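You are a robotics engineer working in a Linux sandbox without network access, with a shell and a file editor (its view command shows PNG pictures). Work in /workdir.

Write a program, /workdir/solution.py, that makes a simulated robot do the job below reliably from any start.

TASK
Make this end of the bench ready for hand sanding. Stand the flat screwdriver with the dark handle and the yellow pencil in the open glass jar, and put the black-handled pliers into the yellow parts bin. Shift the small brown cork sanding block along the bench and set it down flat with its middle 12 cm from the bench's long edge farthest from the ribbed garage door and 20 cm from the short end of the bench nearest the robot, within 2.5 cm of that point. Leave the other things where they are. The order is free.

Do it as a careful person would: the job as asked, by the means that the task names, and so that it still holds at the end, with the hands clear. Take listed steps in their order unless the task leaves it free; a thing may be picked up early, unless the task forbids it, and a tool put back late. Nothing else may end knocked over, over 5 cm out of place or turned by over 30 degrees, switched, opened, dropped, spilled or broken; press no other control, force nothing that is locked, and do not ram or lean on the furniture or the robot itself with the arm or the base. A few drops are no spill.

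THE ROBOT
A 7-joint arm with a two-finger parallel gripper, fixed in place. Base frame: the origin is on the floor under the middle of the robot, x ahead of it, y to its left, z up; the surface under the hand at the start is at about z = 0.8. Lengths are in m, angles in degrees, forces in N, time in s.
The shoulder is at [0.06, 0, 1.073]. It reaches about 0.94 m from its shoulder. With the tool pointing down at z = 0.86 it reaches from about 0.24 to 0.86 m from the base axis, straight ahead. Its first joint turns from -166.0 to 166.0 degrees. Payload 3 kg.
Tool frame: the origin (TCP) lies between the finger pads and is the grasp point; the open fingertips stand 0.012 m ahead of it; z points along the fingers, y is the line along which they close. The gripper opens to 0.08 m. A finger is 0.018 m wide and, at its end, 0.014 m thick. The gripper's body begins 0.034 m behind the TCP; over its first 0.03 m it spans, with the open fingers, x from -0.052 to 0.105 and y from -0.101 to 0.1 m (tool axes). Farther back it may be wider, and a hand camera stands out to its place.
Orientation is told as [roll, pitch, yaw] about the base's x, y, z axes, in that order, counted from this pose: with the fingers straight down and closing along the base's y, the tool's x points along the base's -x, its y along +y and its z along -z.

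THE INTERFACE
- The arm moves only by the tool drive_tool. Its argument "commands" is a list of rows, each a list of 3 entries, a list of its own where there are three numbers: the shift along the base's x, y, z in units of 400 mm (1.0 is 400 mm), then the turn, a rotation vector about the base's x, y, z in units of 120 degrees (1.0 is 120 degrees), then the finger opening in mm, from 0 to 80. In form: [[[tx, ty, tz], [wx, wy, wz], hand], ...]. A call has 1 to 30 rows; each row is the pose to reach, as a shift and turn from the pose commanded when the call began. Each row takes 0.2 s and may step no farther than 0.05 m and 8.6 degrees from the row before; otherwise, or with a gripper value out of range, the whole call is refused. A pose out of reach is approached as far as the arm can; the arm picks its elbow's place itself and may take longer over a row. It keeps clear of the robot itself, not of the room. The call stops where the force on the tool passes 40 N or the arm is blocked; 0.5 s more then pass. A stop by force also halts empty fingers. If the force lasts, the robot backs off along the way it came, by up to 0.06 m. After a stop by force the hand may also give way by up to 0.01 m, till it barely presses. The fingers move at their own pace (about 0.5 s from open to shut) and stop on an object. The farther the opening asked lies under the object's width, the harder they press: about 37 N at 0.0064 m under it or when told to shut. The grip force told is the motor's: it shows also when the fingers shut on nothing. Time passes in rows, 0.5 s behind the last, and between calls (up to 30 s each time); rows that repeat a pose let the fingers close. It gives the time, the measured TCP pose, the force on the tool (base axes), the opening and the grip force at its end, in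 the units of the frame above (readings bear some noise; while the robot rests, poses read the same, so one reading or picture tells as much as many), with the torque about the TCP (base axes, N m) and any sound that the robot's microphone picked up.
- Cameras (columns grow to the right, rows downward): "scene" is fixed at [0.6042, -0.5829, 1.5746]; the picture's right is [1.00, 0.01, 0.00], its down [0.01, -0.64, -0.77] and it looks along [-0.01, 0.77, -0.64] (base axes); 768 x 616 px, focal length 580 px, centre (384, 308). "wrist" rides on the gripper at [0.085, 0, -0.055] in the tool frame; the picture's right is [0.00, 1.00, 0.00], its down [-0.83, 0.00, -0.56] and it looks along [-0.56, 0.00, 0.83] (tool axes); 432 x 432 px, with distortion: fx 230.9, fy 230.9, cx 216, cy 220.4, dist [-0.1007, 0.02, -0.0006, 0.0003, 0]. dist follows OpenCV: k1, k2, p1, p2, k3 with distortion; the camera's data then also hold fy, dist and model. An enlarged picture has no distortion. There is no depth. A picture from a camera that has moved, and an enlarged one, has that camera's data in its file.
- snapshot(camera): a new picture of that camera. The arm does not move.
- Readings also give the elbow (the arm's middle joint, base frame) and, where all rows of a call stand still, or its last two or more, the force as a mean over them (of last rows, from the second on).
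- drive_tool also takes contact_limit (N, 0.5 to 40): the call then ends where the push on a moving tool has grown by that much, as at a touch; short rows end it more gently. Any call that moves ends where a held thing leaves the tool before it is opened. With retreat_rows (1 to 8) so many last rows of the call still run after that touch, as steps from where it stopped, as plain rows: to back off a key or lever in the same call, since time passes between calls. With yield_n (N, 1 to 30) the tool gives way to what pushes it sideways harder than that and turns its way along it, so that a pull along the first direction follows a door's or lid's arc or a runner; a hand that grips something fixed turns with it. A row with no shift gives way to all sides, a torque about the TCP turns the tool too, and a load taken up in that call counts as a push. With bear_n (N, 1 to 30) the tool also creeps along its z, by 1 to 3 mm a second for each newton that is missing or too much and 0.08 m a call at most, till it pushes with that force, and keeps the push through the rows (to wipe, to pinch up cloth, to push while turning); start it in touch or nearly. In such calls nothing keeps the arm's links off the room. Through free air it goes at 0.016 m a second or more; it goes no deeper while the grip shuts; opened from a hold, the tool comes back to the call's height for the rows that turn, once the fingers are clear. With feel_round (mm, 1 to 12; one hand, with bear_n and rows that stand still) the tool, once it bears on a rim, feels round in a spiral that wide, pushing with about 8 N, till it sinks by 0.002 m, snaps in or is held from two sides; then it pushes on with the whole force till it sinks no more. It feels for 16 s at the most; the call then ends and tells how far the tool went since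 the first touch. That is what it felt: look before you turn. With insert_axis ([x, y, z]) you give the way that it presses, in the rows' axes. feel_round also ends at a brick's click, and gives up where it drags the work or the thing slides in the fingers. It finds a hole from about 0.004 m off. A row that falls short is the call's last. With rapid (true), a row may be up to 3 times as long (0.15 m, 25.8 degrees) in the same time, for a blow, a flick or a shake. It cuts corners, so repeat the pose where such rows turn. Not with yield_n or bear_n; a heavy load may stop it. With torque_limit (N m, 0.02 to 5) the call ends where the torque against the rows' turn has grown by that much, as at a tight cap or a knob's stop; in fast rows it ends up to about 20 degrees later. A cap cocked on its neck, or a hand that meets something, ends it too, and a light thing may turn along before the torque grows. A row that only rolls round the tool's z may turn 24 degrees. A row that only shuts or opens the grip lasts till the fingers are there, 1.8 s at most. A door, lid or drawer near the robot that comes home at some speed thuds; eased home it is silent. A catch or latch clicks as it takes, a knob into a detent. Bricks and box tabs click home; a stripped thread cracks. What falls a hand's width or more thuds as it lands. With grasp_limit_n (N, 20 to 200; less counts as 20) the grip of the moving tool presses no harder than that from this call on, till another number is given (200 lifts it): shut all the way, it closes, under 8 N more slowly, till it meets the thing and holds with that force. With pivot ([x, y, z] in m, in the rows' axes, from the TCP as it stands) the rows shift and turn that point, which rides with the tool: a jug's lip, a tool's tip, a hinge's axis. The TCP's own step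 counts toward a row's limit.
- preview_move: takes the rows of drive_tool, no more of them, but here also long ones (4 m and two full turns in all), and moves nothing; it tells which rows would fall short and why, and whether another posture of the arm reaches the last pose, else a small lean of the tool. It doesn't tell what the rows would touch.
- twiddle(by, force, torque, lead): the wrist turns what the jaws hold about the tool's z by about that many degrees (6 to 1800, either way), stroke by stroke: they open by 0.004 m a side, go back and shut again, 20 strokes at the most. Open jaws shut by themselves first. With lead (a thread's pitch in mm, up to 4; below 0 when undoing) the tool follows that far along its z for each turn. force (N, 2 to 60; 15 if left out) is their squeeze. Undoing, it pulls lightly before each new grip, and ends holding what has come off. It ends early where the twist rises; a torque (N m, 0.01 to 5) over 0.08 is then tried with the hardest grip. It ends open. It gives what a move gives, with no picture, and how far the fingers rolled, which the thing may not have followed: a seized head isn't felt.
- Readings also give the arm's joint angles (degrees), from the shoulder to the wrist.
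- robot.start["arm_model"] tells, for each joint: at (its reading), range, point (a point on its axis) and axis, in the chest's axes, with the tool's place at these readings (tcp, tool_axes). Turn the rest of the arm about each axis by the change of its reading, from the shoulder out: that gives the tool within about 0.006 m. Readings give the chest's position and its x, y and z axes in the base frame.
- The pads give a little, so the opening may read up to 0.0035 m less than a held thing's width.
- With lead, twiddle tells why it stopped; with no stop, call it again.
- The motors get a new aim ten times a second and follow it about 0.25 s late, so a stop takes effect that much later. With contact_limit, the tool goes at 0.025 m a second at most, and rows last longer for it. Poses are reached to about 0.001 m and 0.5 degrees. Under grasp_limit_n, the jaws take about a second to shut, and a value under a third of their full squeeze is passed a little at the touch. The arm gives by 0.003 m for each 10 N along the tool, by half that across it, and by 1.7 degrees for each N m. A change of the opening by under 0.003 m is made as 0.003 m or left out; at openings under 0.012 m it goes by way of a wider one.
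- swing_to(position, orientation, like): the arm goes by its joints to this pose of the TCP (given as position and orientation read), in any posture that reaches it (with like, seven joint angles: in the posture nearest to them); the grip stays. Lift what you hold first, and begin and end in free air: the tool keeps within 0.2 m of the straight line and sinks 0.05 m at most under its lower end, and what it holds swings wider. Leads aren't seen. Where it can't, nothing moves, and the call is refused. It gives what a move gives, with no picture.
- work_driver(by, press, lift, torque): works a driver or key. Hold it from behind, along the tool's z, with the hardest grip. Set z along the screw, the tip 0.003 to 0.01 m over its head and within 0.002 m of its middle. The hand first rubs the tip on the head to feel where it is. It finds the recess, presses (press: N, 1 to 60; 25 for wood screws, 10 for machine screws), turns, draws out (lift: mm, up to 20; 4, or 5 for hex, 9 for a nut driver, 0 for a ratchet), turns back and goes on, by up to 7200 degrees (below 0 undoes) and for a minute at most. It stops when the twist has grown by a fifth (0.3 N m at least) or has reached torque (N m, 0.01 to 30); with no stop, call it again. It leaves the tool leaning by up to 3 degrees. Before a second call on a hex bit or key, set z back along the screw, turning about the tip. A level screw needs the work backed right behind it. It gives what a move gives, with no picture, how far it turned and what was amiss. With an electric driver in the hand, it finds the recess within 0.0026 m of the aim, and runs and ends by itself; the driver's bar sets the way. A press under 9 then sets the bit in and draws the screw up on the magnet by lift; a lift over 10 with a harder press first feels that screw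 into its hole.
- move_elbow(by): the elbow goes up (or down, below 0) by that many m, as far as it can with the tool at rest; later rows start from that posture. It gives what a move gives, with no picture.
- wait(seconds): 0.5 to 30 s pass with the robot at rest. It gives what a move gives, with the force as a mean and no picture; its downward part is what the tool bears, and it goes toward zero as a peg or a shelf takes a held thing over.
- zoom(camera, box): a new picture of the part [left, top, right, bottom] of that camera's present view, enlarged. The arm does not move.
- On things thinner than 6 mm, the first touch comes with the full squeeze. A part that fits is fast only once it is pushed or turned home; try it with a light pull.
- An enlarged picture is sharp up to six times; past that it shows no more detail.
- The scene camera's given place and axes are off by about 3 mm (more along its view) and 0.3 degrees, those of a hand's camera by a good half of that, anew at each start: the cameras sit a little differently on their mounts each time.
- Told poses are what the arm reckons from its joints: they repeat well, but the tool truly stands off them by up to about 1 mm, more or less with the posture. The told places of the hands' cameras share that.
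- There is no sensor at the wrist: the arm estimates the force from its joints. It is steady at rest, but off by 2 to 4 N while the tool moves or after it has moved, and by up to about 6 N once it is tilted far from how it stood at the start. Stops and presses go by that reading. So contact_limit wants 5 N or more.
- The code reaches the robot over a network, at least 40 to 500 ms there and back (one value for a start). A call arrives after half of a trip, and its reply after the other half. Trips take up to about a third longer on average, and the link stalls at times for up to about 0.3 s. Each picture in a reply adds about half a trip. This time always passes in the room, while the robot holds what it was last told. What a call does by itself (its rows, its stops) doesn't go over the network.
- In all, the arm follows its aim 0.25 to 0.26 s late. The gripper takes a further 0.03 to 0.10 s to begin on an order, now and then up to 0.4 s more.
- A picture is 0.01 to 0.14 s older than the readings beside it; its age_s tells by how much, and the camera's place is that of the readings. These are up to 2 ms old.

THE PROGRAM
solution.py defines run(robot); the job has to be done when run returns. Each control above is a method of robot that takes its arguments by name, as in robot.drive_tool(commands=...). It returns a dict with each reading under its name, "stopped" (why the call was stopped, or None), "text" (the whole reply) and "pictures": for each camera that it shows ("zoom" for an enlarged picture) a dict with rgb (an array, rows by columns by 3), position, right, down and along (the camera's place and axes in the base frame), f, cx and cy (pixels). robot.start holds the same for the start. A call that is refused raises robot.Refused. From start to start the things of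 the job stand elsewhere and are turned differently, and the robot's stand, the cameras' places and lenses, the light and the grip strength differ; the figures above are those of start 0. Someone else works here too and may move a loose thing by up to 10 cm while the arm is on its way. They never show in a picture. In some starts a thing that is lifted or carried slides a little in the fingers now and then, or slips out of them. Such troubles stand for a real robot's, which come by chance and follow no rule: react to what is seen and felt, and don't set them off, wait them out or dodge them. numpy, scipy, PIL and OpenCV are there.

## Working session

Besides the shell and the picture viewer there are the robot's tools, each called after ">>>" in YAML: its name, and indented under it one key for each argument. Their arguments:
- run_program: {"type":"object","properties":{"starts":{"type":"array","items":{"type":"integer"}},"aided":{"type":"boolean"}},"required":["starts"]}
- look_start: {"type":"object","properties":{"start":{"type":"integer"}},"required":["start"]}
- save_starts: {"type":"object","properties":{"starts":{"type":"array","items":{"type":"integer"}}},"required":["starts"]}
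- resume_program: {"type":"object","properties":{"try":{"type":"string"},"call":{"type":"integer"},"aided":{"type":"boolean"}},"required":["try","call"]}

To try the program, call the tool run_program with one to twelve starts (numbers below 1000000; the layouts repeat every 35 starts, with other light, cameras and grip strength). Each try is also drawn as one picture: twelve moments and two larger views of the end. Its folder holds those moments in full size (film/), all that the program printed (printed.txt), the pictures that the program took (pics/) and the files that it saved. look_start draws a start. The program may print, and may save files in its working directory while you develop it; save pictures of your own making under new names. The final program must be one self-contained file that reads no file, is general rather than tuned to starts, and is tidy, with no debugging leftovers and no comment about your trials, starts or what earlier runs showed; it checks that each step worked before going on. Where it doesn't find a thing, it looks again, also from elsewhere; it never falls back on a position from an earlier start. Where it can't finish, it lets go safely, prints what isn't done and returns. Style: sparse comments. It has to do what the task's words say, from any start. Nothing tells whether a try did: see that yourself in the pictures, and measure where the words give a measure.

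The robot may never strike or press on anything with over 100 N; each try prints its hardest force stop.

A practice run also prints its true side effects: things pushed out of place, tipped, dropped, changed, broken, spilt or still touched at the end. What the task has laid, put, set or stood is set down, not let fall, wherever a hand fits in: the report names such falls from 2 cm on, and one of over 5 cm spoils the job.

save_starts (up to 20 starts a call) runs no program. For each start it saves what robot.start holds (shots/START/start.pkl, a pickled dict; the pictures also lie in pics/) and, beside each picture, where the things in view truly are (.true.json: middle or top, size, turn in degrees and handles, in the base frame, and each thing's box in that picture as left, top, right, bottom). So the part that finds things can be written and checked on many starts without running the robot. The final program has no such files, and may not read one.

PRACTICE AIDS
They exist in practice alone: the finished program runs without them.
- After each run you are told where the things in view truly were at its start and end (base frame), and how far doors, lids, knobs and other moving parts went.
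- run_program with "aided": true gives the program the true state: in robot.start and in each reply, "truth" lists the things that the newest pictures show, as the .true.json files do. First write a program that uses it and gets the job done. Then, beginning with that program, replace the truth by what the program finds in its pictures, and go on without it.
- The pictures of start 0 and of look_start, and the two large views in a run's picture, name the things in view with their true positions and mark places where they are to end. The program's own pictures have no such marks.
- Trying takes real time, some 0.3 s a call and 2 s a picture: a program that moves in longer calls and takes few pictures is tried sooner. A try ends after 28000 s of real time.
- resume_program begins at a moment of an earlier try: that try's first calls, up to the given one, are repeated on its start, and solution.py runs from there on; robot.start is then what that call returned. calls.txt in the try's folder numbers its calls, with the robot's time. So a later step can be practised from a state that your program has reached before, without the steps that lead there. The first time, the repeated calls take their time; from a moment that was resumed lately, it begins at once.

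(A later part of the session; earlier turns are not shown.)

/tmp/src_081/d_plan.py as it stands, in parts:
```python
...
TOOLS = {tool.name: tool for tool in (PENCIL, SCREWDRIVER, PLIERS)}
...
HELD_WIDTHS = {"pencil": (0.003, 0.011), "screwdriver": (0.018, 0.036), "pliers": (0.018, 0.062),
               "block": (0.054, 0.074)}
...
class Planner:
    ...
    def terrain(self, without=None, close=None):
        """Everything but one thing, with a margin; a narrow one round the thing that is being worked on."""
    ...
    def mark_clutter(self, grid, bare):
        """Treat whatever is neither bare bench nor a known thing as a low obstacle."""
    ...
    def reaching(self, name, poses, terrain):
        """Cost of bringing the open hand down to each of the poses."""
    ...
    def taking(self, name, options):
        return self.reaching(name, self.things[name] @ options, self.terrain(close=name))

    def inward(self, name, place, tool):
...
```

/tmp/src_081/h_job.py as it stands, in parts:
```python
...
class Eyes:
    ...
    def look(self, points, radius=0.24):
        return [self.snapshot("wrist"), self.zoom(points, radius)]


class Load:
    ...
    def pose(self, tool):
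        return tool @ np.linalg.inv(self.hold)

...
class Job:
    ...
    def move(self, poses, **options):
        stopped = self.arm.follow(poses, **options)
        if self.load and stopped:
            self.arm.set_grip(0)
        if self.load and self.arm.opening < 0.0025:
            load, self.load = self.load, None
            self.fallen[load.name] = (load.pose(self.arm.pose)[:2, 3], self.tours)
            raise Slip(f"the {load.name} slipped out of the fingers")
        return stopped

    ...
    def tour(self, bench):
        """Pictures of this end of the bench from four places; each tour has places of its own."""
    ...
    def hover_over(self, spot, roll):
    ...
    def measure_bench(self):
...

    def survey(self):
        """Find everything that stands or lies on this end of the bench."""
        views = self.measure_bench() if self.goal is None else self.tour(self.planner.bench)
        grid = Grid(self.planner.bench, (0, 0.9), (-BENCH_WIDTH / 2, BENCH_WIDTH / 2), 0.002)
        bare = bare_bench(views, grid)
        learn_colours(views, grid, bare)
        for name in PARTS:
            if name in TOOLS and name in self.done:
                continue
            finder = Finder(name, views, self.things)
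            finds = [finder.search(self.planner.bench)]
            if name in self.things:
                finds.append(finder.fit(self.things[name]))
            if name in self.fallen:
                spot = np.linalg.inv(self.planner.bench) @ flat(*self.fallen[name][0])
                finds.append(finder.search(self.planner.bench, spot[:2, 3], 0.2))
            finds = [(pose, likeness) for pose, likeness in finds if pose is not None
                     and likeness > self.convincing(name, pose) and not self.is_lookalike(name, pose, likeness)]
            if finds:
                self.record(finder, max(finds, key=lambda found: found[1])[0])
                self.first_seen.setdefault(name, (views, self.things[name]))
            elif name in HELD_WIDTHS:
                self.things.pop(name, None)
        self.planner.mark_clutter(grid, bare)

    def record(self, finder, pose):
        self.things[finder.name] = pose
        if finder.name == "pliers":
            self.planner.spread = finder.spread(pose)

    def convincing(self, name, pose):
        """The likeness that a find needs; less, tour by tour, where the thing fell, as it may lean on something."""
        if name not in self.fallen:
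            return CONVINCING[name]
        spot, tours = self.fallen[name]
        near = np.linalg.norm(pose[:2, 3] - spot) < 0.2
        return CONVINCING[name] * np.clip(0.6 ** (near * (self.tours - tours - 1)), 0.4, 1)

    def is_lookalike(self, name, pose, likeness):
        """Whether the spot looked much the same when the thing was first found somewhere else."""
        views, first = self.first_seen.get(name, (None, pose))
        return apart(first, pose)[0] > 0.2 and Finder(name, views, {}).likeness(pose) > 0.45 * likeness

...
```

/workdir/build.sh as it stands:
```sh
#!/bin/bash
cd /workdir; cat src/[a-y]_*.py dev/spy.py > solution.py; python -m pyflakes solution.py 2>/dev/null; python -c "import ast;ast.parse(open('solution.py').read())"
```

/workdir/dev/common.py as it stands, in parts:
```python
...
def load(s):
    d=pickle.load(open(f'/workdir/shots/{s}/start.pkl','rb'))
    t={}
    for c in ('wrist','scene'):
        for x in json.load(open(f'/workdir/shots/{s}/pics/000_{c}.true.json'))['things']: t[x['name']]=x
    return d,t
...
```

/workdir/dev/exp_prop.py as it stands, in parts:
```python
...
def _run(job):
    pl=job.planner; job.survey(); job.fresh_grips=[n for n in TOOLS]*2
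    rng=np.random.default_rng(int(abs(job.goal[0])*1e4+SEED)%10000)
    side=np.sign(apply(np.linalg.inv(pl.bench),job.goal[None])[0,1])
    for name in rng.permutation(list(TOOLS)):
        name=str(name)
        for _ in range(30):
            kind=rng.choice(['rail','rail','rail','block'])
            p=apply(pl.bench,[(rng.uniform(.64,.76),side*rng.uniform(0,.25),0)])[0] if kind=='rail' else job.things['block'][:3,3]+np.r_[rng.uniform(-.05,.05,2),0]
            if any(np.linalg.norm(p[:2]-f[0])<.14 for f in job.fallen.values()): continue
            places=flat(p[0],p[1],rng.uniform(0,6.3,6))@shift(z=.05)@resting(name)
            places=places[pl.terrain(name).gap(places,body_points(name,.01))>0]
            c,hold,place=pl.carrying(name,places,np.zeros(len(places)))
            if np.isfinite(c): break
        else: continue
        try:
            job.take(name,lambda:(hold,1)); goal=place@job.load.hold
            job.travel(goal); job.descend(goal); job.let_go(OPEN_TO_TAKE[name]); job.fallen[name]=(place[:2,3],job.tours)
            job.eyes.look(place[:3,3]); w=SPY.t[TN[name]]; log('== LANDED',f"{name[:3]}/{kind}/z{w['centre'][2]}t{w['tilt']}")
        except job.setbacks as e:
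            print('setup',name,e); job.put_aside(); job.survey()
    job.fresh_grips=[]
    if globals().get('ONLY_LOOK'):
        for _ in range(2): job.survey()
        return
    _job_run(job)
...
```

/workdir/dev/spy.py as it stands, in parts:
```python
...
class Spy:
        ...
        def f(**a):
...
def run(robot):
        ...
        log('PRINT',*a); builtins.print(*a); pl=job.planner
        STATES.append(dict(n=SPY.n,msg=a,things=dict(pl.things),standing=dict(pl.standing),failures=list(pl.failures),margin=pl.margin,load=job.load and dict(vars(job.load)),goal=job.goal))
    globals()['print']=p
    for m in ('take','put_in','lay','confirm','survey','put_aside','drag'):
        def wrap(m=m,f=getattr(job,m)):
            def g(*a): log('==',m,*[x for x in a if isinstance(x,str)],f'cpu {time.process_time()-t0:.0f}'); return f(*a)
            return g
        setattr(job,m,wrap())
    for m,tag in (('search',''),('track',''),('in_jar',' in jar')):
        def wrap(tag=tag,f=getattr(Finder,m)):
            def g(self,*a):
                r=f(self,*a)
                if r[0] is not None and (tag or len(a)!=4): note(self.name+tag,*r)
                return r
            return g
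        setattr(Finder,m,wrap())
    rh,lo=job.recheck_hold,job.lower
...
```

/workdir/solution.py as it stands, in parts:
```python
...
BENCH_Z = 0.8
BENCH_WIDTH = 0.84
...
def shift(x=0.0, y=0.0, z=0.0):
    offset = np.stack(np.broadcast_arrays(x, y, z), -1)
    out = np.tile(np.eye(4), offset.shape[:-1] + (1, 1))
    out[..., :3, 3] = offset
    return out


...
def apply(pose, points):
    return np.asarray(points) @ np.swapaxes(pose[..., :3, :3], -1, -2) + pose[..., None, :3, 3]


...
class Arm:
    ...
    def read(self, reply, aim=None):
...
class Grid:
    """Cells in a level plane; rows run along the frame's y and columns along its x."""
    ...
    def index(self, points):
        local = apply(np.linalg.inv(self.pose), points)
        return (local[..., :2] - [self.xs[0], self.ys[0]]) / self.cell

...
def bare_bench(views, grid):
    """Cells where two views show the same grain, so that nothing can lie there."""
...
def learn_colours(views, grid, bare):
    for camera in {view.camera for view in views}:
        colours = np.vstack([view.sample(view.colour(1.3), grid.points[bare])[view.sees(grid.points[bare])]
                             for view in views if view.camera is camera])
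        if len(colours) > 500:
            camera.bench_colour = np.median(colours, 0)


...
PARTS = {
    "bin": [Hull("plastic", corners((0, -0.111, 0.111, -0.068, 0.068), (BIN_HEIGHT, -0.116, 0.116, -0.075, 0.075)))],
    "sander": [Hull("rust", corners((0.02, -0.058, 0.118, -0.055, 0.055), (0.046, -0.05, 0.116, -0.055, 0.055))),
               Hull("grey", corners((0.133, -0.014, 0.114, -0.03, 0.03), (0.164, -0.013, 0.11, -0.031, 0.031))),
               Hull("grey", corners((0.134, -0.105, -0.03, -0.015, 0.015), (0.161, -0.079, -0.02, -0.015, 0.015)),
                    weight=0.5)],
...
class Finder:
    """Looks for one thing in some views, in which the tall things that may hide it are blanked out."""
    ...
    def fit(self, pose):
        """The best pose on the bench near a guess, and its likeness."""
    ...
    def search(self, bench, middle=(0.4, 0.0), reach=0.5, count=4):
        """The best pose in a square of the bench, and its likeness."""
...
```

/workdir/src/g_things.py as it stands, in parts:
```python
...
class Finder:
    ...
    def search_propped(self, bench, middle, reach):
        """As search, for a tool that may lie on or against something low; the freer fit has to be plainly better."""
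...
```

```bash
cd /workdir && python - <<'E'
p='src/h_job.py'; s=open(p).read()
old=s[s.index('    def survey(self):'):s.index('    def record(self')]
new='''    def survey(self):
        """Find everything that stands or lies on this end of the bench."""
        views = self.measure_bench() if self.goal is None else self.tour(self.planner.bench)
        for name, (spot, _) in self.fallen.items():
            if name not in self.done:
                self.hover_over(spot, 0.9 * (self.tours % 3))
                views += self.eyes.look(spot)
        grid = Grid(self.planner.bench, (0, 0.9), (-BENCH_WIDTH / 2, BENCH_WIDTH / 2), 0.002)
        bare = bare_bench(views, grid)
        learn_colours(views, grid, bare)
        for name in PARTS:
            if name not in TOOLS or name not in self.done:
                self.find(name, views)
        self.planner.mark_clutter(grid, bare)

    def find(self, name, views):
        finder, bench = Finder(name, views, self.things), self.planner.bench
        finds = [finder.search(bench)]
        if name in self.things:
            finds.append(finder.fit(self.things[name]))
        if name in self.fallen:
            middle = apply(np.linalg.inv(bench), [self.fallen[name][0]])[0, :2]
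            finds.append(finder.search(bench, middle, 0.2))
            if name in TOOLS:
                finds.append(finder.search_propped(bench, middle, 0.2))
        finds = [(pose, likeness) for pose, likeness in finds if pose is not None
                 and likeness > self.convincing(name, pose) and not self.is_lookalike(name, pose, likeness)]
        if finds:
            self.record(finder, max(finds, key=lambda found: found[1])[0])
            self.first_seen.setdefault(name, (views, self.things[name]))
        elif name in HELD_WIDTHS:
            self.things.pop(name, None)

'''
s=s.replace(old,new)
s=s.replace("self.fallen[load.name] = (load.pose(self.arm.pose)[:2, 3], self.tours)","self.fallen[load.name] = (np.r_[load.pose(self.arm.pose)[:2, 3], BENCH_Z], self.tours)")
s=s.replace("near = np.linalg.norm(pose[:2, 3] - spot) < 0.2","near = np.linalg.norm(pose[:3, 3] - spot) < 0.2")
open(p,'w').write(s)
p='src/d_plan.py'; s=open(p).read()
s=s.replace('''        return self.reaching(name, self.things[name] @ options, self.terrain(close=name))
''','''        leeway = 0.003 * (self.things[name][2, 3] > BENCH_Z + 0.02)  # the fingertips may touch what it lies on
        return self.reaching(name, shift(z=leeway) @ self.things[name] @ options, self.terrain(close=name))
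''')
open(p,'w').write(s)
p='dev/exp_prop.py'; s=open(p).read()
s=s.replace("print('setup',name,e)","print('setup',name,str(e))").replace("(place[:2,3],job.tours)","(np.r_[place[:2,3],BENCH_Z],job.tours)").replace("p[:2]-f[0])","p[:2]-f[0][:2])")
s=s.replace("if any(np.linalg","if kind=='block' and name=='pencil': continue\n            if any(np.linalg")
open(p,'w').write(s)
p='dev/spy.py'; s=open(p).read()
s=s.replace("(('search',''),('track','')","(('search',''),('search_propped',' propped'),('track','')")
open(p,'w').write(s)
E
grep -n "fallen" src/*.py; ./build.sh; (echo; echo "SEED=0; ONLY_LOOK=False"; cat dev/exp_prop.py) >> solution.py
```

```text
src/h_job.py:92:        self.fallen = {}
src/h_job.py:105:            self.fallen[load.name] = (np.r_[load.pose(self.arm.pose)[:2, 3], BENCH_Z], self.tours)
src/h_job.py:211:        for name, (spot, _) in self.fallen.items():
src/h_job.py:228:        if name in self.fallen:
src/h_job.py:229:            middle = apply(np.linalg.inv(bench), [self.fallen[name][0]])[0, :2]
src/h_job.py:248:        if name not in self.fallen:
src/h_job.py:250:        spot, tours = self.fallen[name]
src/h_job.py:357:        self.fallen.pop(name, None)
src/h_job.py:513:            if off < tolerance and "block" not in self.fallen:
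```

>>> run_program:
  starts: [199,200,201,202,203,204,205,206]
  aided: true

```text
start 199: the program ran to its end; ended at 1211 s after 572 calls; force stops 0; side effects: none; picture: runs/083_start199/film.png
truly, at the start (base frame, m): flat screwdriver middle [0.491, 0.094, 0.813], turned -78.0 degrees; brush jar middle [0.585, 0.444, 0.879], turned -124.0 degrees; pencil middle [0.551, 0.211, 0.804], turned -32.0 degrees; pliers middle [0.576, -0.107, 0.808], turned -64.0 degrees; parts bin middle [0.831, 0.39, 0.862], turned 143.0 degrees; sanding block middle [0.359, 0.241, 0.815], turned -45.0 degrees; bench top top [0.057, 0.891, 0.8], turned -45.0 degrees; long mitred rail middle [0.352, 0.445, 0.819], turned 43.0 degrees
truly, at the end (base frame, m): flat screwdriver middle [0.585, 0.443, 0.905], turned -33.0 degrees; brush jar middle [0.585, 0.444, 0.879], turned -124.0 degrees; pencil middle [0.586, 0.445, 0.865], turned -91.0 degrees; parts bin middle [0.826, 0.384, 0.862], turned 143.0 degrees; sanding block middle [0.565, -0.041, 0.815], turned 135.0 degrees; bench top top [0.057, 0.891, 0.8], turned -45.0 degrees; sheet sander switch middle [0.773, 0.048, 0.969], slid to 0.0 (shut 0.0, open 0.01); rear paper clamp middle [0.758, -0.023, 0.819], turned to -0.0 degrees (shut 0.0, open 70.0); sheet sander middle [0.774, 0.039, 0.883], turned 97.0 degrees; front paper clamp middle [0.736, 0.156, 0.819], turned to -0.0 degrees (shut 0.0, open 70.0)
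truly, parts that move: front paper clamp turns from 0 (shut) to 70 (open) degrees: -0 at the start, -0 to -0 on the way, -0 at the end; sheet sander switch slides from 0 (shut) to 10 (open) mm: 0 at the start, 0 to 0 on the way, 0 at the end; rear paper clamp turns from 0 (shut) to 70 (open) degrees: -0 at the start, -0 to -0 on the way, -0 at the end
pencil: could not get the fingers round the pencil
pencil: could not get the fingers round the pencil
screwdriver: the screwdriver caught on the rim of the jar
screwdriver: cannot see the screwdriver in the jar
screwdriver: cannot see the screwdriver in the jar

start 200: the program ran to its end; ended at 1145 s after 384 calls; force stops 0; side effects: none; picture: runs/083_start200/film.png
truly, at the start (base frame, m): flat screwdriver middle [0.279, 0.377, 0.813], turned -78.0 degrees; brush jar middle [0.396, 0.774, 0.879], turned -133.0 degrees; pencil middle [0.339, 0.494, 0.804], turned -32.0 degrees; pliers middle [0.334, 0.179, 0.808], turned 38.0 degrees; parts bin middle [0.669, 0.664, 0.862], turned -36.0 degrees; sanding block middle [0.161, 0.584, 0.815], turned -45.0 degrees; sheet sander switch middle [0.561, 0.332, 0.969], slid to 0.0 (shut 0.0, open 0.01)
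truly, at the end (base frame, m): flat screwdriver middle [0.159, 0.877, 0.822], turned -3.0 degrees; brush jar middle [0.396, 0.774, 0.879], turned -133.0 degrees; pencil middle [0.398, 0.781, 0.872], turned -24.0 degrees; pliers middle [0.668, 0.663, 0.812], turned -153.0 degrees; parts bin middle [0.668, 0.664, 0.862], turned -36.0 degrees; sanding block middle [0.352, 0.243, 0.815], turned 135.0 degrees; long mitred rail middle [0.14, 0.727, 0.819], turned 43.0 degrees; picture frame middle [0.015, 0.87, 0.806], turned -45.0 degrees
truly, parts that move: sheet sander switch slides from 0 (shut) to 10 (open) mm: 0 at the start, 0 to 0 on the way, 0 at the end; front paper clamp turns from 0 (shut) to 70 (open) degrees: -0 at the start, -0 to -0 on the way, -0 at the end; rear paper clamp turns from 0 (shut) to 70 (open) degrees: -0 at the start, -0 to -0 on the way, -0 at the end
screwdriver: lost sight of the screwdriver
screwdriver: found no way to bring the screwdriver into the jar
screwdriver: found no way to bring the screwdriver into the jar
screwdriver: found no way to bring the screwdriver into the jar
screwdriver: found no way to bring the screwdriver into the jar
screwdriver: found no way to bring the screwdriver into the jar
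screwdriver: found no way to bring the screwdriver into the jar
screwdriver: found no way to bring the screwdriver into the jar
Not done: the screwdriver.

start 201: the program ran to its end; ended at 532 s after 231 calls; force stops 0; side effects: none; picture: runs/083_start201/film.png
truly, at the start (base frame, m): flat screwdriver middle [0.164, 0.569, 0.813], turned -123.0 degrees; brush jar middle [0.371, 0.764, 0.879], turned -33.0 degrees; pencil middle [0.289, 0.609, 0.804], turned -77.0 degrees; pliers middle [0.146, 0.343, 0.808], turned 90.0 degrees; parts bin middle [0.737, 0.528, 0.862], turned -121.0 degrees; sanding block middle [0.191, 0.778, 0.815], turned -90.0 degrees; bench top top [0.42, 1.44, 0.8], turned -90.0 degrees; sheet sander switch middle [0.331, 0.337, 0.969], slid to 0.0 (shut 0.0, open 0.01); sheet sander middle [0.325, 0.33, 0.883], turned 52.0 degrees; front paper clamp middle [0.381, 0.44, 0.819], turned to -0.0 degrees (shut 0.0, open 70.0); rear paper clamp middle [0.27, 0.297, 0.819], turned to -0.0 degrees (shut 0.0, open 70.0)
truly, at the end (base frame, m): flat screwdriver middle [0.372, 0.765, 0.904], turned 3.0 degrees; brush jar middle [0.371, 0.764, 0.879], turned -33.0 degrees; pencil middle [0.373, 0.77, 0.871], turned -6.0 degrees; pliers middle [0.761, 0.526, 0.812], turned 167.0 degrees; parts bin middle [0.738, 0.527, 0.862], turned -121.0 degrees; sanding block middle [0.121, 0.418, 0.815], turned 75.0 degrees; bench top top [0.42, 1.44, 0.8], turned -90.0 degrees; sheet sander switch middle [0.331, 0.337, 0.969], slid to 0.0 (shut 0.0, open 0.01); rear paper clamp middle [0.27, 0.297, 0.819], turned to -0.0 degrees (shut 0.0, open 70.0); sheet sander middle [0.325, 0.33, 0.883], turned 52.0 degrees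; front paper clamp middle [0.381, 0.44, 0.819], turned to -0.0 degrees (shut 0.0, open 70.0)
truly, parts that move: sheet sander switch slides from 0 (shut) to 10 (open) mm: 0 at the start, 0 to 0 on the way, 0 at the end; front paper clamp turns from 0 (shut) to 70 (open) degrees: -0 at the start, -0 to -0 on the way, -0 at the end; rear paper clamp turns from 0 (shut) to 70 (open) degrees: -0 at the start, -0 to -0 on the way, -0 at the end

start 202: the program ran to its end; ended at 1428 s after 559 calls; force stops 0; side effects: none; picture: runs/083_start202/film.png
truly, at the start (base frame, m): flat screwdriver middle [0.264, 0.569, 0.813], turned -123.0 degrees; brush jar middle [0.415, 0.79, 0.879], turned -156.0 degrees; pencil middle [0.389, 0.609, 0.804], turned -77.0 degrees; pliers middle [0.17, 0.293, 0.808], turned 23.0 degrees; parts bin middle [0.801, 0.5, 0.862], turned 113.0 degrees; sanding block middle [0.164, 0.762, 0.815], turned -90.0 degrees
truly, at the end (base frame, m): flat screwdriver middle [0.416, 0.787, 0.904], turned -136.0 degrees; brush jar middle [0.416, 0.79, 0.879], turned -156.0 degrees; pencil middle [0.316, 0.814, 0.804], turned 104.0 degrees; pliers middle [0.797, 0.514, 0.812], turned -131.0 degrees; parts bin middle [0.801, 0.5, 0.862], turned 113.0 degrees; sanding block middle [0.219, 0.423, 0.815], turned -90.0 degrees; sheet sander switch middle [0.431, 0.337, 0.969], slid to 0.0 (shut 0.0, open 0.01); rear paper clamp middle [0.37, 0.297, 0.819], turned to -0.0 degrees (shut 0.0, open 70.0); sheet sander middle [0.425, 0.33, 0.883], turned 52.0 degrees; front paper clamp middle [0.481, 0.44, 0.819], turned to -0.0 degrees (shut 0.0, open 70.0)
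truly, parts that move: sheet sander switch slides from 0 (shut) to 10 (open) mm: 0 at the start, 0 to 0 on the way, 0 at the end; front paper clamp turns from 0 (shut) to 70 (open) degrees: -0 at the start, -0 to -0 on the way, -0 at the end; rear paper clamp turns from 0 (shut) to 70 (open) degrees: -0 at the start, -0 to -0 on the way, -0 at the end
pencil: found no way to bring the pencil into the jar
pencil: found no way to bring the pencil into the jar
pliers: the pliers slipped out of the fingers
pliers: found no way into the bin with this hold
pencil: found no way to bring the pencil into the jar
pencil: found no way to bring the pencil into the jar
pencil: found no way to draw the pencil into the open
pencil: found no way to bring the pencil into the jar
block: found no way to bring the block to its place
block: found no way to bring the block to its place
pencil: found no way to bring the pencil into the jar
pencil: found no way to draw the pencil into the open
Not done: the pencil.

start 203: the program ran to its end; ended at 509 s after 249 calls; force stops 0; side effects: none; picture: runs/083_start203/film.png
truly, at the start (base frame, m): flat screwdriver middle [0.138, 0.447, 0.813], turned -78.0 degrees; brush jar middle [0.307, 0.844, 0.879], turned -40.0 degrees; pencil middle [0.198, 0.564, 0.804], turned -32.0 degrees; pliers middle [0.26, 0.197, 0.808], turned -79.0 degrees; parts bin middle [0.559, 0.712, 0.862], turned -161.0 degrees; sanding block middle [0.011, 0.399, 0.815], turned -45.0 degrees; sheet sander switch middle [0.42, 0.402, 0.969], slid to 0.0 (shut 0.0, open 0.01); sheet sander middle [0.421, 0.393, 0.883], turned 97.0 degrees; front paper clamp middle [0.383, 0.51, 0.819], turned to -0.0 degrees (shut 0.0, open 70.0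); rear paper clamp middle [0.405, 0.33, 0.819], turned to -0.0 degrees (shut 0.0, open 70.0)
truly, at the end (base frame, m): flat screwdriver middle [0.308, 0.847, 0.904], turned 117.0 degrees; brush jar middle [0.307, 0.844, 0.879], turned -40.0 degrees; pencil middle [0.314, 0.865, 0.876], turned 165.0 degrees; pliers middle [0.556, 0.733, 0.812], turned -97.0 degrees; parts bin middle [0.56, 0.713, 0.862], turned -161.0 degrees; sanding block middle [0.214, 0.31, 0.815], turned -45.0 degrees; bench top top [-0.297, 1.245, 0.8], turned -45.0 degrees; sheet sander switch middle [0.42, 0.402, 0.969], slid to 0.0 (shut 0.0, open 0.01); rear paper clamp middle [0.405, 0.33, 0.819], turned to -0.0 degrees (shut 0.0, open 70.0); sheet sander middle [0.421, 0.393, 0.883], turned 97.0 degrees; front paper clamp middle [0.383, 0.51, 0.819], turned to -0.0 degrees (shut 0.0, open 70.0)
truly, parts that move: sheet sander switch slides from 0 (shut) to 10 (open) mm: 0 at the start, 0 to 0 on the way, 0 at the end; front paper clamp turns from 0 (shut) to 70 (open) degrees: -0 at the start, -0 to -0 on the way, -0 at the end; rear paper clamp turns from 0 (shut) to 70 (open) degrees: -0 at the start, -0 to -0 on the way, -0 at the end

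start 204: the program ran to its end; ended at 657 s after 267 calls; force stops 0; side effects: none; picture: runs/083_start204/film.png
truly, at the start (base frame, m): flat screwdriver middle [0.518, 0.428, 0.813], turned -168.0 degrees; brush jar middle [0.769, 0.45, 0.879], turned -101.0 degrees; pencil middle [0.635, 0.368, 0.804], turned -122.0 degrees; pliers middle [0.217, 0.327, 0.808], turned 42.0 degrees; parts bin middle [0.8, 0.035, 0.862], turned -59.0 degrees; sanding block middle [0.581, 0.639, 0.815], turned -135.0 degrees; bench top top [1.315, 0.863, 0.8], turned -135.0 degrees
truly, at the end (base frame, m): flat screwdriver middle [0.768, 0.449, 0.904], turned -84.0 degrees; brush jar middle [0.769, 0.45, 0.879], turned -101.0 degrees; pencil middle [0.786, 0.457, 0.876], turned -79.0 degrees; pliers middle [0.803, 0.018, 0.812], turned 0.0 degrees; parts bin middle [0.807, 0.035, 0.862], turned -59.0 degrees; sanding block middle [0.383, 0.356, 0.815], turned 45.0 degrees; bench top top [1.315, 0.863, 0.8], turned -135.0 degrees; sheet sander switch middle [0.473, 0.146, 0.969], slid to 0.0 (shut 0.0, open 0.01); rear paper clamp middle [0.401, 0.161, 0.819], turned to -0.0 degrees (shut 0.0, open 70.0); sheet sander middle [0.464, 0.145, 0.883], turned 7.0 degrees; front paper clamp middle [0.58, 0.183, 0.819], turned to -0.0 degrees (shut 0.0, open 70.0)
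truly, parts that move: sheet sander switch slides from 0 (shut) to 10 (open) mm: 0 at the start, 0 to 0 on the way, 0 at the end; front paper clamp turns from 0 (shut) to 70 (open) degrees: -0 at the start, -0 to -0 on the way, -0 at the end; rear paper clamp turns from 0 (shut) to 70 (open) degrees: -0 at the start, -0 to -0 on the way, -0 at the end
pencil: the pencil slipped out of the fingers

start 205: the program ran to its end; ended at 1578 s after 521 calls; force stops 0; side effects: none; picture: runs/083_start205/film.png
truly, at the start (base frame, m): flat screwdriver middle [0.569, 0.236, 0.813], turned 147.0 degrees; brush jar middle [0.743, -0.174, 0.879], turned -123.0 degrees; pencil middle [0.609, 0.111, 0.804], turned -167.0 degrees; pliers middle [0.325, 0.365, 0.808], turned -21.0 degrees; parts bin middle [0.382, -0.219, 0.862], turned -6.0 degrees; sanding block middle [0.592, 0.369, 0.815], turned -180.0 degrees; bench top top [1.44, -0.02, 0.8], turned -180.0 degrees; sheet sander switch middle [0.337, 0.069, 0.969], slid to 0.0 (shut 0.0, open 0.01)
truly, at the end (base frame, m): flat screwdriver middle [0.747, -0.16, 0.911], turned -122.0 degrees; brush jar middle [0.743, -0.174, 0.879], turned -123.0 degrees; pencil middle [1.033, 0.034, 0.804], turned -149.0 degrees; pliers middle [0.387, -0.233, 0.812], turned 99.0 degrees; parts bin middle [0.382, -0.219, 0.862], turned -6.0 degrees; sanding block middle [0.421, 0.278, 0.815], turned -180.0 degrees; claw hammer middle [0.837, -0.354, 0.813], turned -180.0 degrees; long mitred rail middle [0.915, 0.087, 0.819], turned -92.0 degrees; front paper clamp middle [0.44, 0.019, 0.819], turned to -0.0 degrees (shut 0.0, open 70.0)
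truly, parts that move: sheet sander switch slides from 0 (shut) to 10 (open) mm: 0 at the start, 0 to 0 on the way, 0 at the end; front paper clamp turns from 0 (shut) to 70 (open) degrees: -0 at the start, -0 to -0 on the way, -0 at the end; rear paper clamp turns from 0 (shut) to 70 (open) degrees: -0 at the start, -0 to -0 on the way, -0 at the end
pencil: found no way to bring the pencil into the jar
pencil: found no way to bring the pencil into the jar
pliers: the fingers did not close on the pliers
pliers: the fingers did not close on the pliers
pencil: found no way to draw the pencil into the open
pencil: found no way to bring the pencil into the jar
pencil: found no way to bring the pencil into the jar
pencil: found no way to draw the pencil into the open
pencil: found no way to bring the pencil into the jar
pencil: found no way to bring the pencil into the jar
Not done: the pencil.

start 206: the program ran to its end; ended at 634 s after 310 calls; force stops 0; side effects: none; picture: runs/083_start206/film.png
truly, at the start (base frame, m): flat screwdriver middle [0.114, 0.619, 0.813], turned -123.0 degrees; brush jar middle [0.384, 0.802, 0.879], turned 41.0 degrees; pencil middle [0.239, 0.659, 0.804], turned -77.0 degrees; pliers middle [0.062, 0.381, 0.808], turned -105.0 degrees; parts bin middle [0.667, 0.503, 0.862], turned -20.0 degrees; sanding block middle [0.232, 0.821, 0.815], turned -90.0 degrees; sheet sander switch middle [0.281, 0.387, 0.969], slid to 0.0 (shut 0.0, open 0.01); sheet sander middle [0.275, 0.38, 0.883], turned 52.0 degrees; front paper clamp middle [0.331, 0.49, 0.819], turned to -0.0 degrees (shut 0.0, open 70.0); rear paper clamp middle [0.22, 0.347, 0.819], turned to -0.0 degrees (shut 0.0, open 70.0)
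truly, at the end (base frame, m): flat screwdriver middle [0.383, 0.802, 0.903], turned 127.0 degrees; brush jar middle [0.384, 0.802, 0.879], turned 41.0 degrees; pencil middle [0.39, 0.817, 0.875], turned 152.0 degrees; pliers middle [0.662, 0.501, 0.812], turned -125.0 degrees; parts bin middle [0.666, 0.502, 0.862], turned -20.0 degrees; sanding block middle [0.069, 0.47, 0.815], turned 90.0 degrees; sheet sander switch middle [0.281, 0.387, 0.969], slid to 0.0 (shut 0.0, open 0.01); rear paper clamp middle [0.22, 0.347, 0.819], turned to -0.0 degrees (shut 0.0, open 70.0); sheet sander middle [0.275, 0.38, 0.883], turned 52.0 degrees; front paper clamp middle [0.331, 0.49, 0.819], turned to -0.0 degrees (shut 0.0, open 70.0)
truly, parts that move: sheet sander switch slides from 0 (shut) to 10 (open) mm: 0 at the start, 0 to 0 on the way, 0 at the end; front paper clamp turns from 0 (shut) to 70 (open) degrees: -0 at the start, -0 to -0 on the way, -0 at the end; rear paper clamp turns from 0 (shut) to 70 (open) degrees: -0 at the start, -0 to -0 on the way, -0 at the end
pliers: the pliers slipped out of the fingers
block: could not get the fingers round the block
block: could not get the fingers round the block
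```

```bash
cd /workdir; for s in 199 200 201 202 203 204 205 206; do echo == $s; grep -E "LANDED|PRINT setup|propped" runs/083_start$s/log.txt | cut -c1-130 | head -12; done
```

```text
== 199
== LANDED scr/rail/z0.824t95
== LANDED pli/block/z0.808t1
== LANDED pen/rail/z0.817t90
   see screwdriver propped [0.349 0.548 0.826] -1 err [ 1. -1.] [0.39]
   see pliers propped [0.404 0.215 0.81 ] 59 err [-6.  5.] [0.53]
   see pencil propped [0.223 0.407 0.818] -144 err [ 1. -0.] [0.74]
   see screwdriver propped [0.348 0.549 0.826] -1 err [ 0. -1.] [0.39]
   see pliers propped [0.403 0.214 0.809] 59 err [-7.  4.] [0.53]
   see pencil propped [0.221 0.407 0.816] -144 err [-1. -0.] [0.77]
   see screwdriver propped [0.349 0.55  0.826] 0 err [-0. -1.] [0.4]
   see pliers propped [0.404 0.216 0.809] 59 err [-6.  6.] [0.54]
   see pencil propped [0.221 0.407 0.816] -144 err [-1.  0.] [0.76]
== 200
== LANDED pli/rail/z0.834t1
== LANDED scr/rail/z0.828t89
   see screwdriver propped [0.123 0.785 0.828] -13 err [-1. -1.] [0.5]
   see pliers propped [0.017 0.658 0.836] 120 err [-7. -5.] [0.44]
   see screwdriver propped [0.177 0.842 0.828] -20 err [-0. -2.] [0.42]
   see screwdriver propped [0.175 0.843 0.828] -20 err [-2. -1.] [0.46]
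   see screwdriver propped [0.175 0.843 0.828] -20 err [-2. -1.] [0.43]
   see screwdriver propped [0.163 0.848 0.825] -18 err [-1. -1.] [0.43]
   see screwdriver propped [0.163 0.848 0.825] -18 err [-1. -1.] [0.44]
   see screwdriver propped [0.162 0.849 0.825] -18 err [-2.  0.] [0.5]
   see screwdriver propped [0.18  0.867 0.825] -8 err [-1. -2.] [0.41]
   see screwdriver propped [0.181 0.867 0.825] -9 err [-0. -2.] [0.42]
== 201
== LANDED pli/rail/z0.834t1
   see pliers propped [0.22  0.86  0.834] -122 err [ 6. -4.] [0.33]
== 202
== LANDED scr/block/z0.843t3
== LANDED pen/rail/z0.804t90
   see screwdriver propped [0.201 0.771 0.843] 51 err [-4. -1.] [0.39]
   see pencil propped [0.307 0.82  0.804] -174 err [-5. -1.] [0.78]
   see screwdriver propped [0.315 0.873 0.81 ] 5 err [110. 101.] [0.18]
   see pencil propped [0.31  0.82  0.807] -174 err [-2. -1.] [0.8]
   see screwdriver propped [0.191 0.771 0.825] 44 err [-14.  -1.] [0.22]
   see pencil propped [0.308 0.82  0.806] -174 err [-4. -1.] [0.79]
   see screwdriver propped [0.266 0.876 0.805] 172 err [ 61. 104.] [0.15]
   see pliers propped [0.227 0.498 0.807] 155 err [-6. -7.] [0.52]
   see pencil propped [0.307 0.82  0.804] -174 err [-5. -1.] [0.78]
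   see screwdriver propped [0.299 0.874 0.811] 173 err [ 94. 102.] [0.18]
== 203
== LANDED pen/rail/z0.804t90
== LANDED pli/block/z0.838t1
   see pliers propped [-0.007  0.39   0.841] -85 err [ 7. -1.] [0.61]
   see pencil propped [-0.194  0.815  0.806] -86 err [0. 1.] [0.84]
== 204
== LANDED pli/block/z0.838t1
   see pliers propped [0.617 0.66  0.843] 48 err [-4.  5.] [0.32]
   see pliers propped [0.617 0.66  0.842] 47 err [-4.  5.] [0.32]
   see pencil propped [0.401 0.408 0.804] -62 err [-1.  3.] [0.83]
== 205
== LANDED pen/rail/z0.804t90
== LANDED pli/block/z0.833t58
== LANDED scr/rail/z0.844t44
   see screwdriver propped [0.893 0.154 0.844] 44 err [2. 1.] [0.37]
   see pliers propped [0.642 0.354 0.813] -96 err [-2.  5.] [0.23]
   see pencil propped [1.036 0.035 0.802] -59 err [3. 1.] [0.8]
   see screwdriver propped [0.893 0.153 0.844] 44 err [2. 0.] [0.37]
   see pliers propped [0.651 0.374 0.86 ] 80 err [ 7. 25.] [0.14]
   see pencil propped [1.036 0.032 0.803] -57 err [ 3. -2.] [0.82]
   see screwdriver propped [0.893 0.154 0.844] 44 err [2. 1.] [0.38]
   see pliers propped [0.643 0.351 0.816] -98 err [-1.  2.] [0.23]
   see pencil propped [1.038 0.035 0.799] -56 err [5. 1.] [0.79]
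== 206
== LANDED scr/block/z0.847t19
   see screwdriver propped [0.211 0.8   0.846] 32 err [-4. -1.] [0.3]
   see screwdriver propped [0.124 0.931 0.809] -3 err [-91. 130.] [0.17]
   see pliers propped [0.069 0.38  0.811] -105 err [ 7. -2.] [0.54]
```

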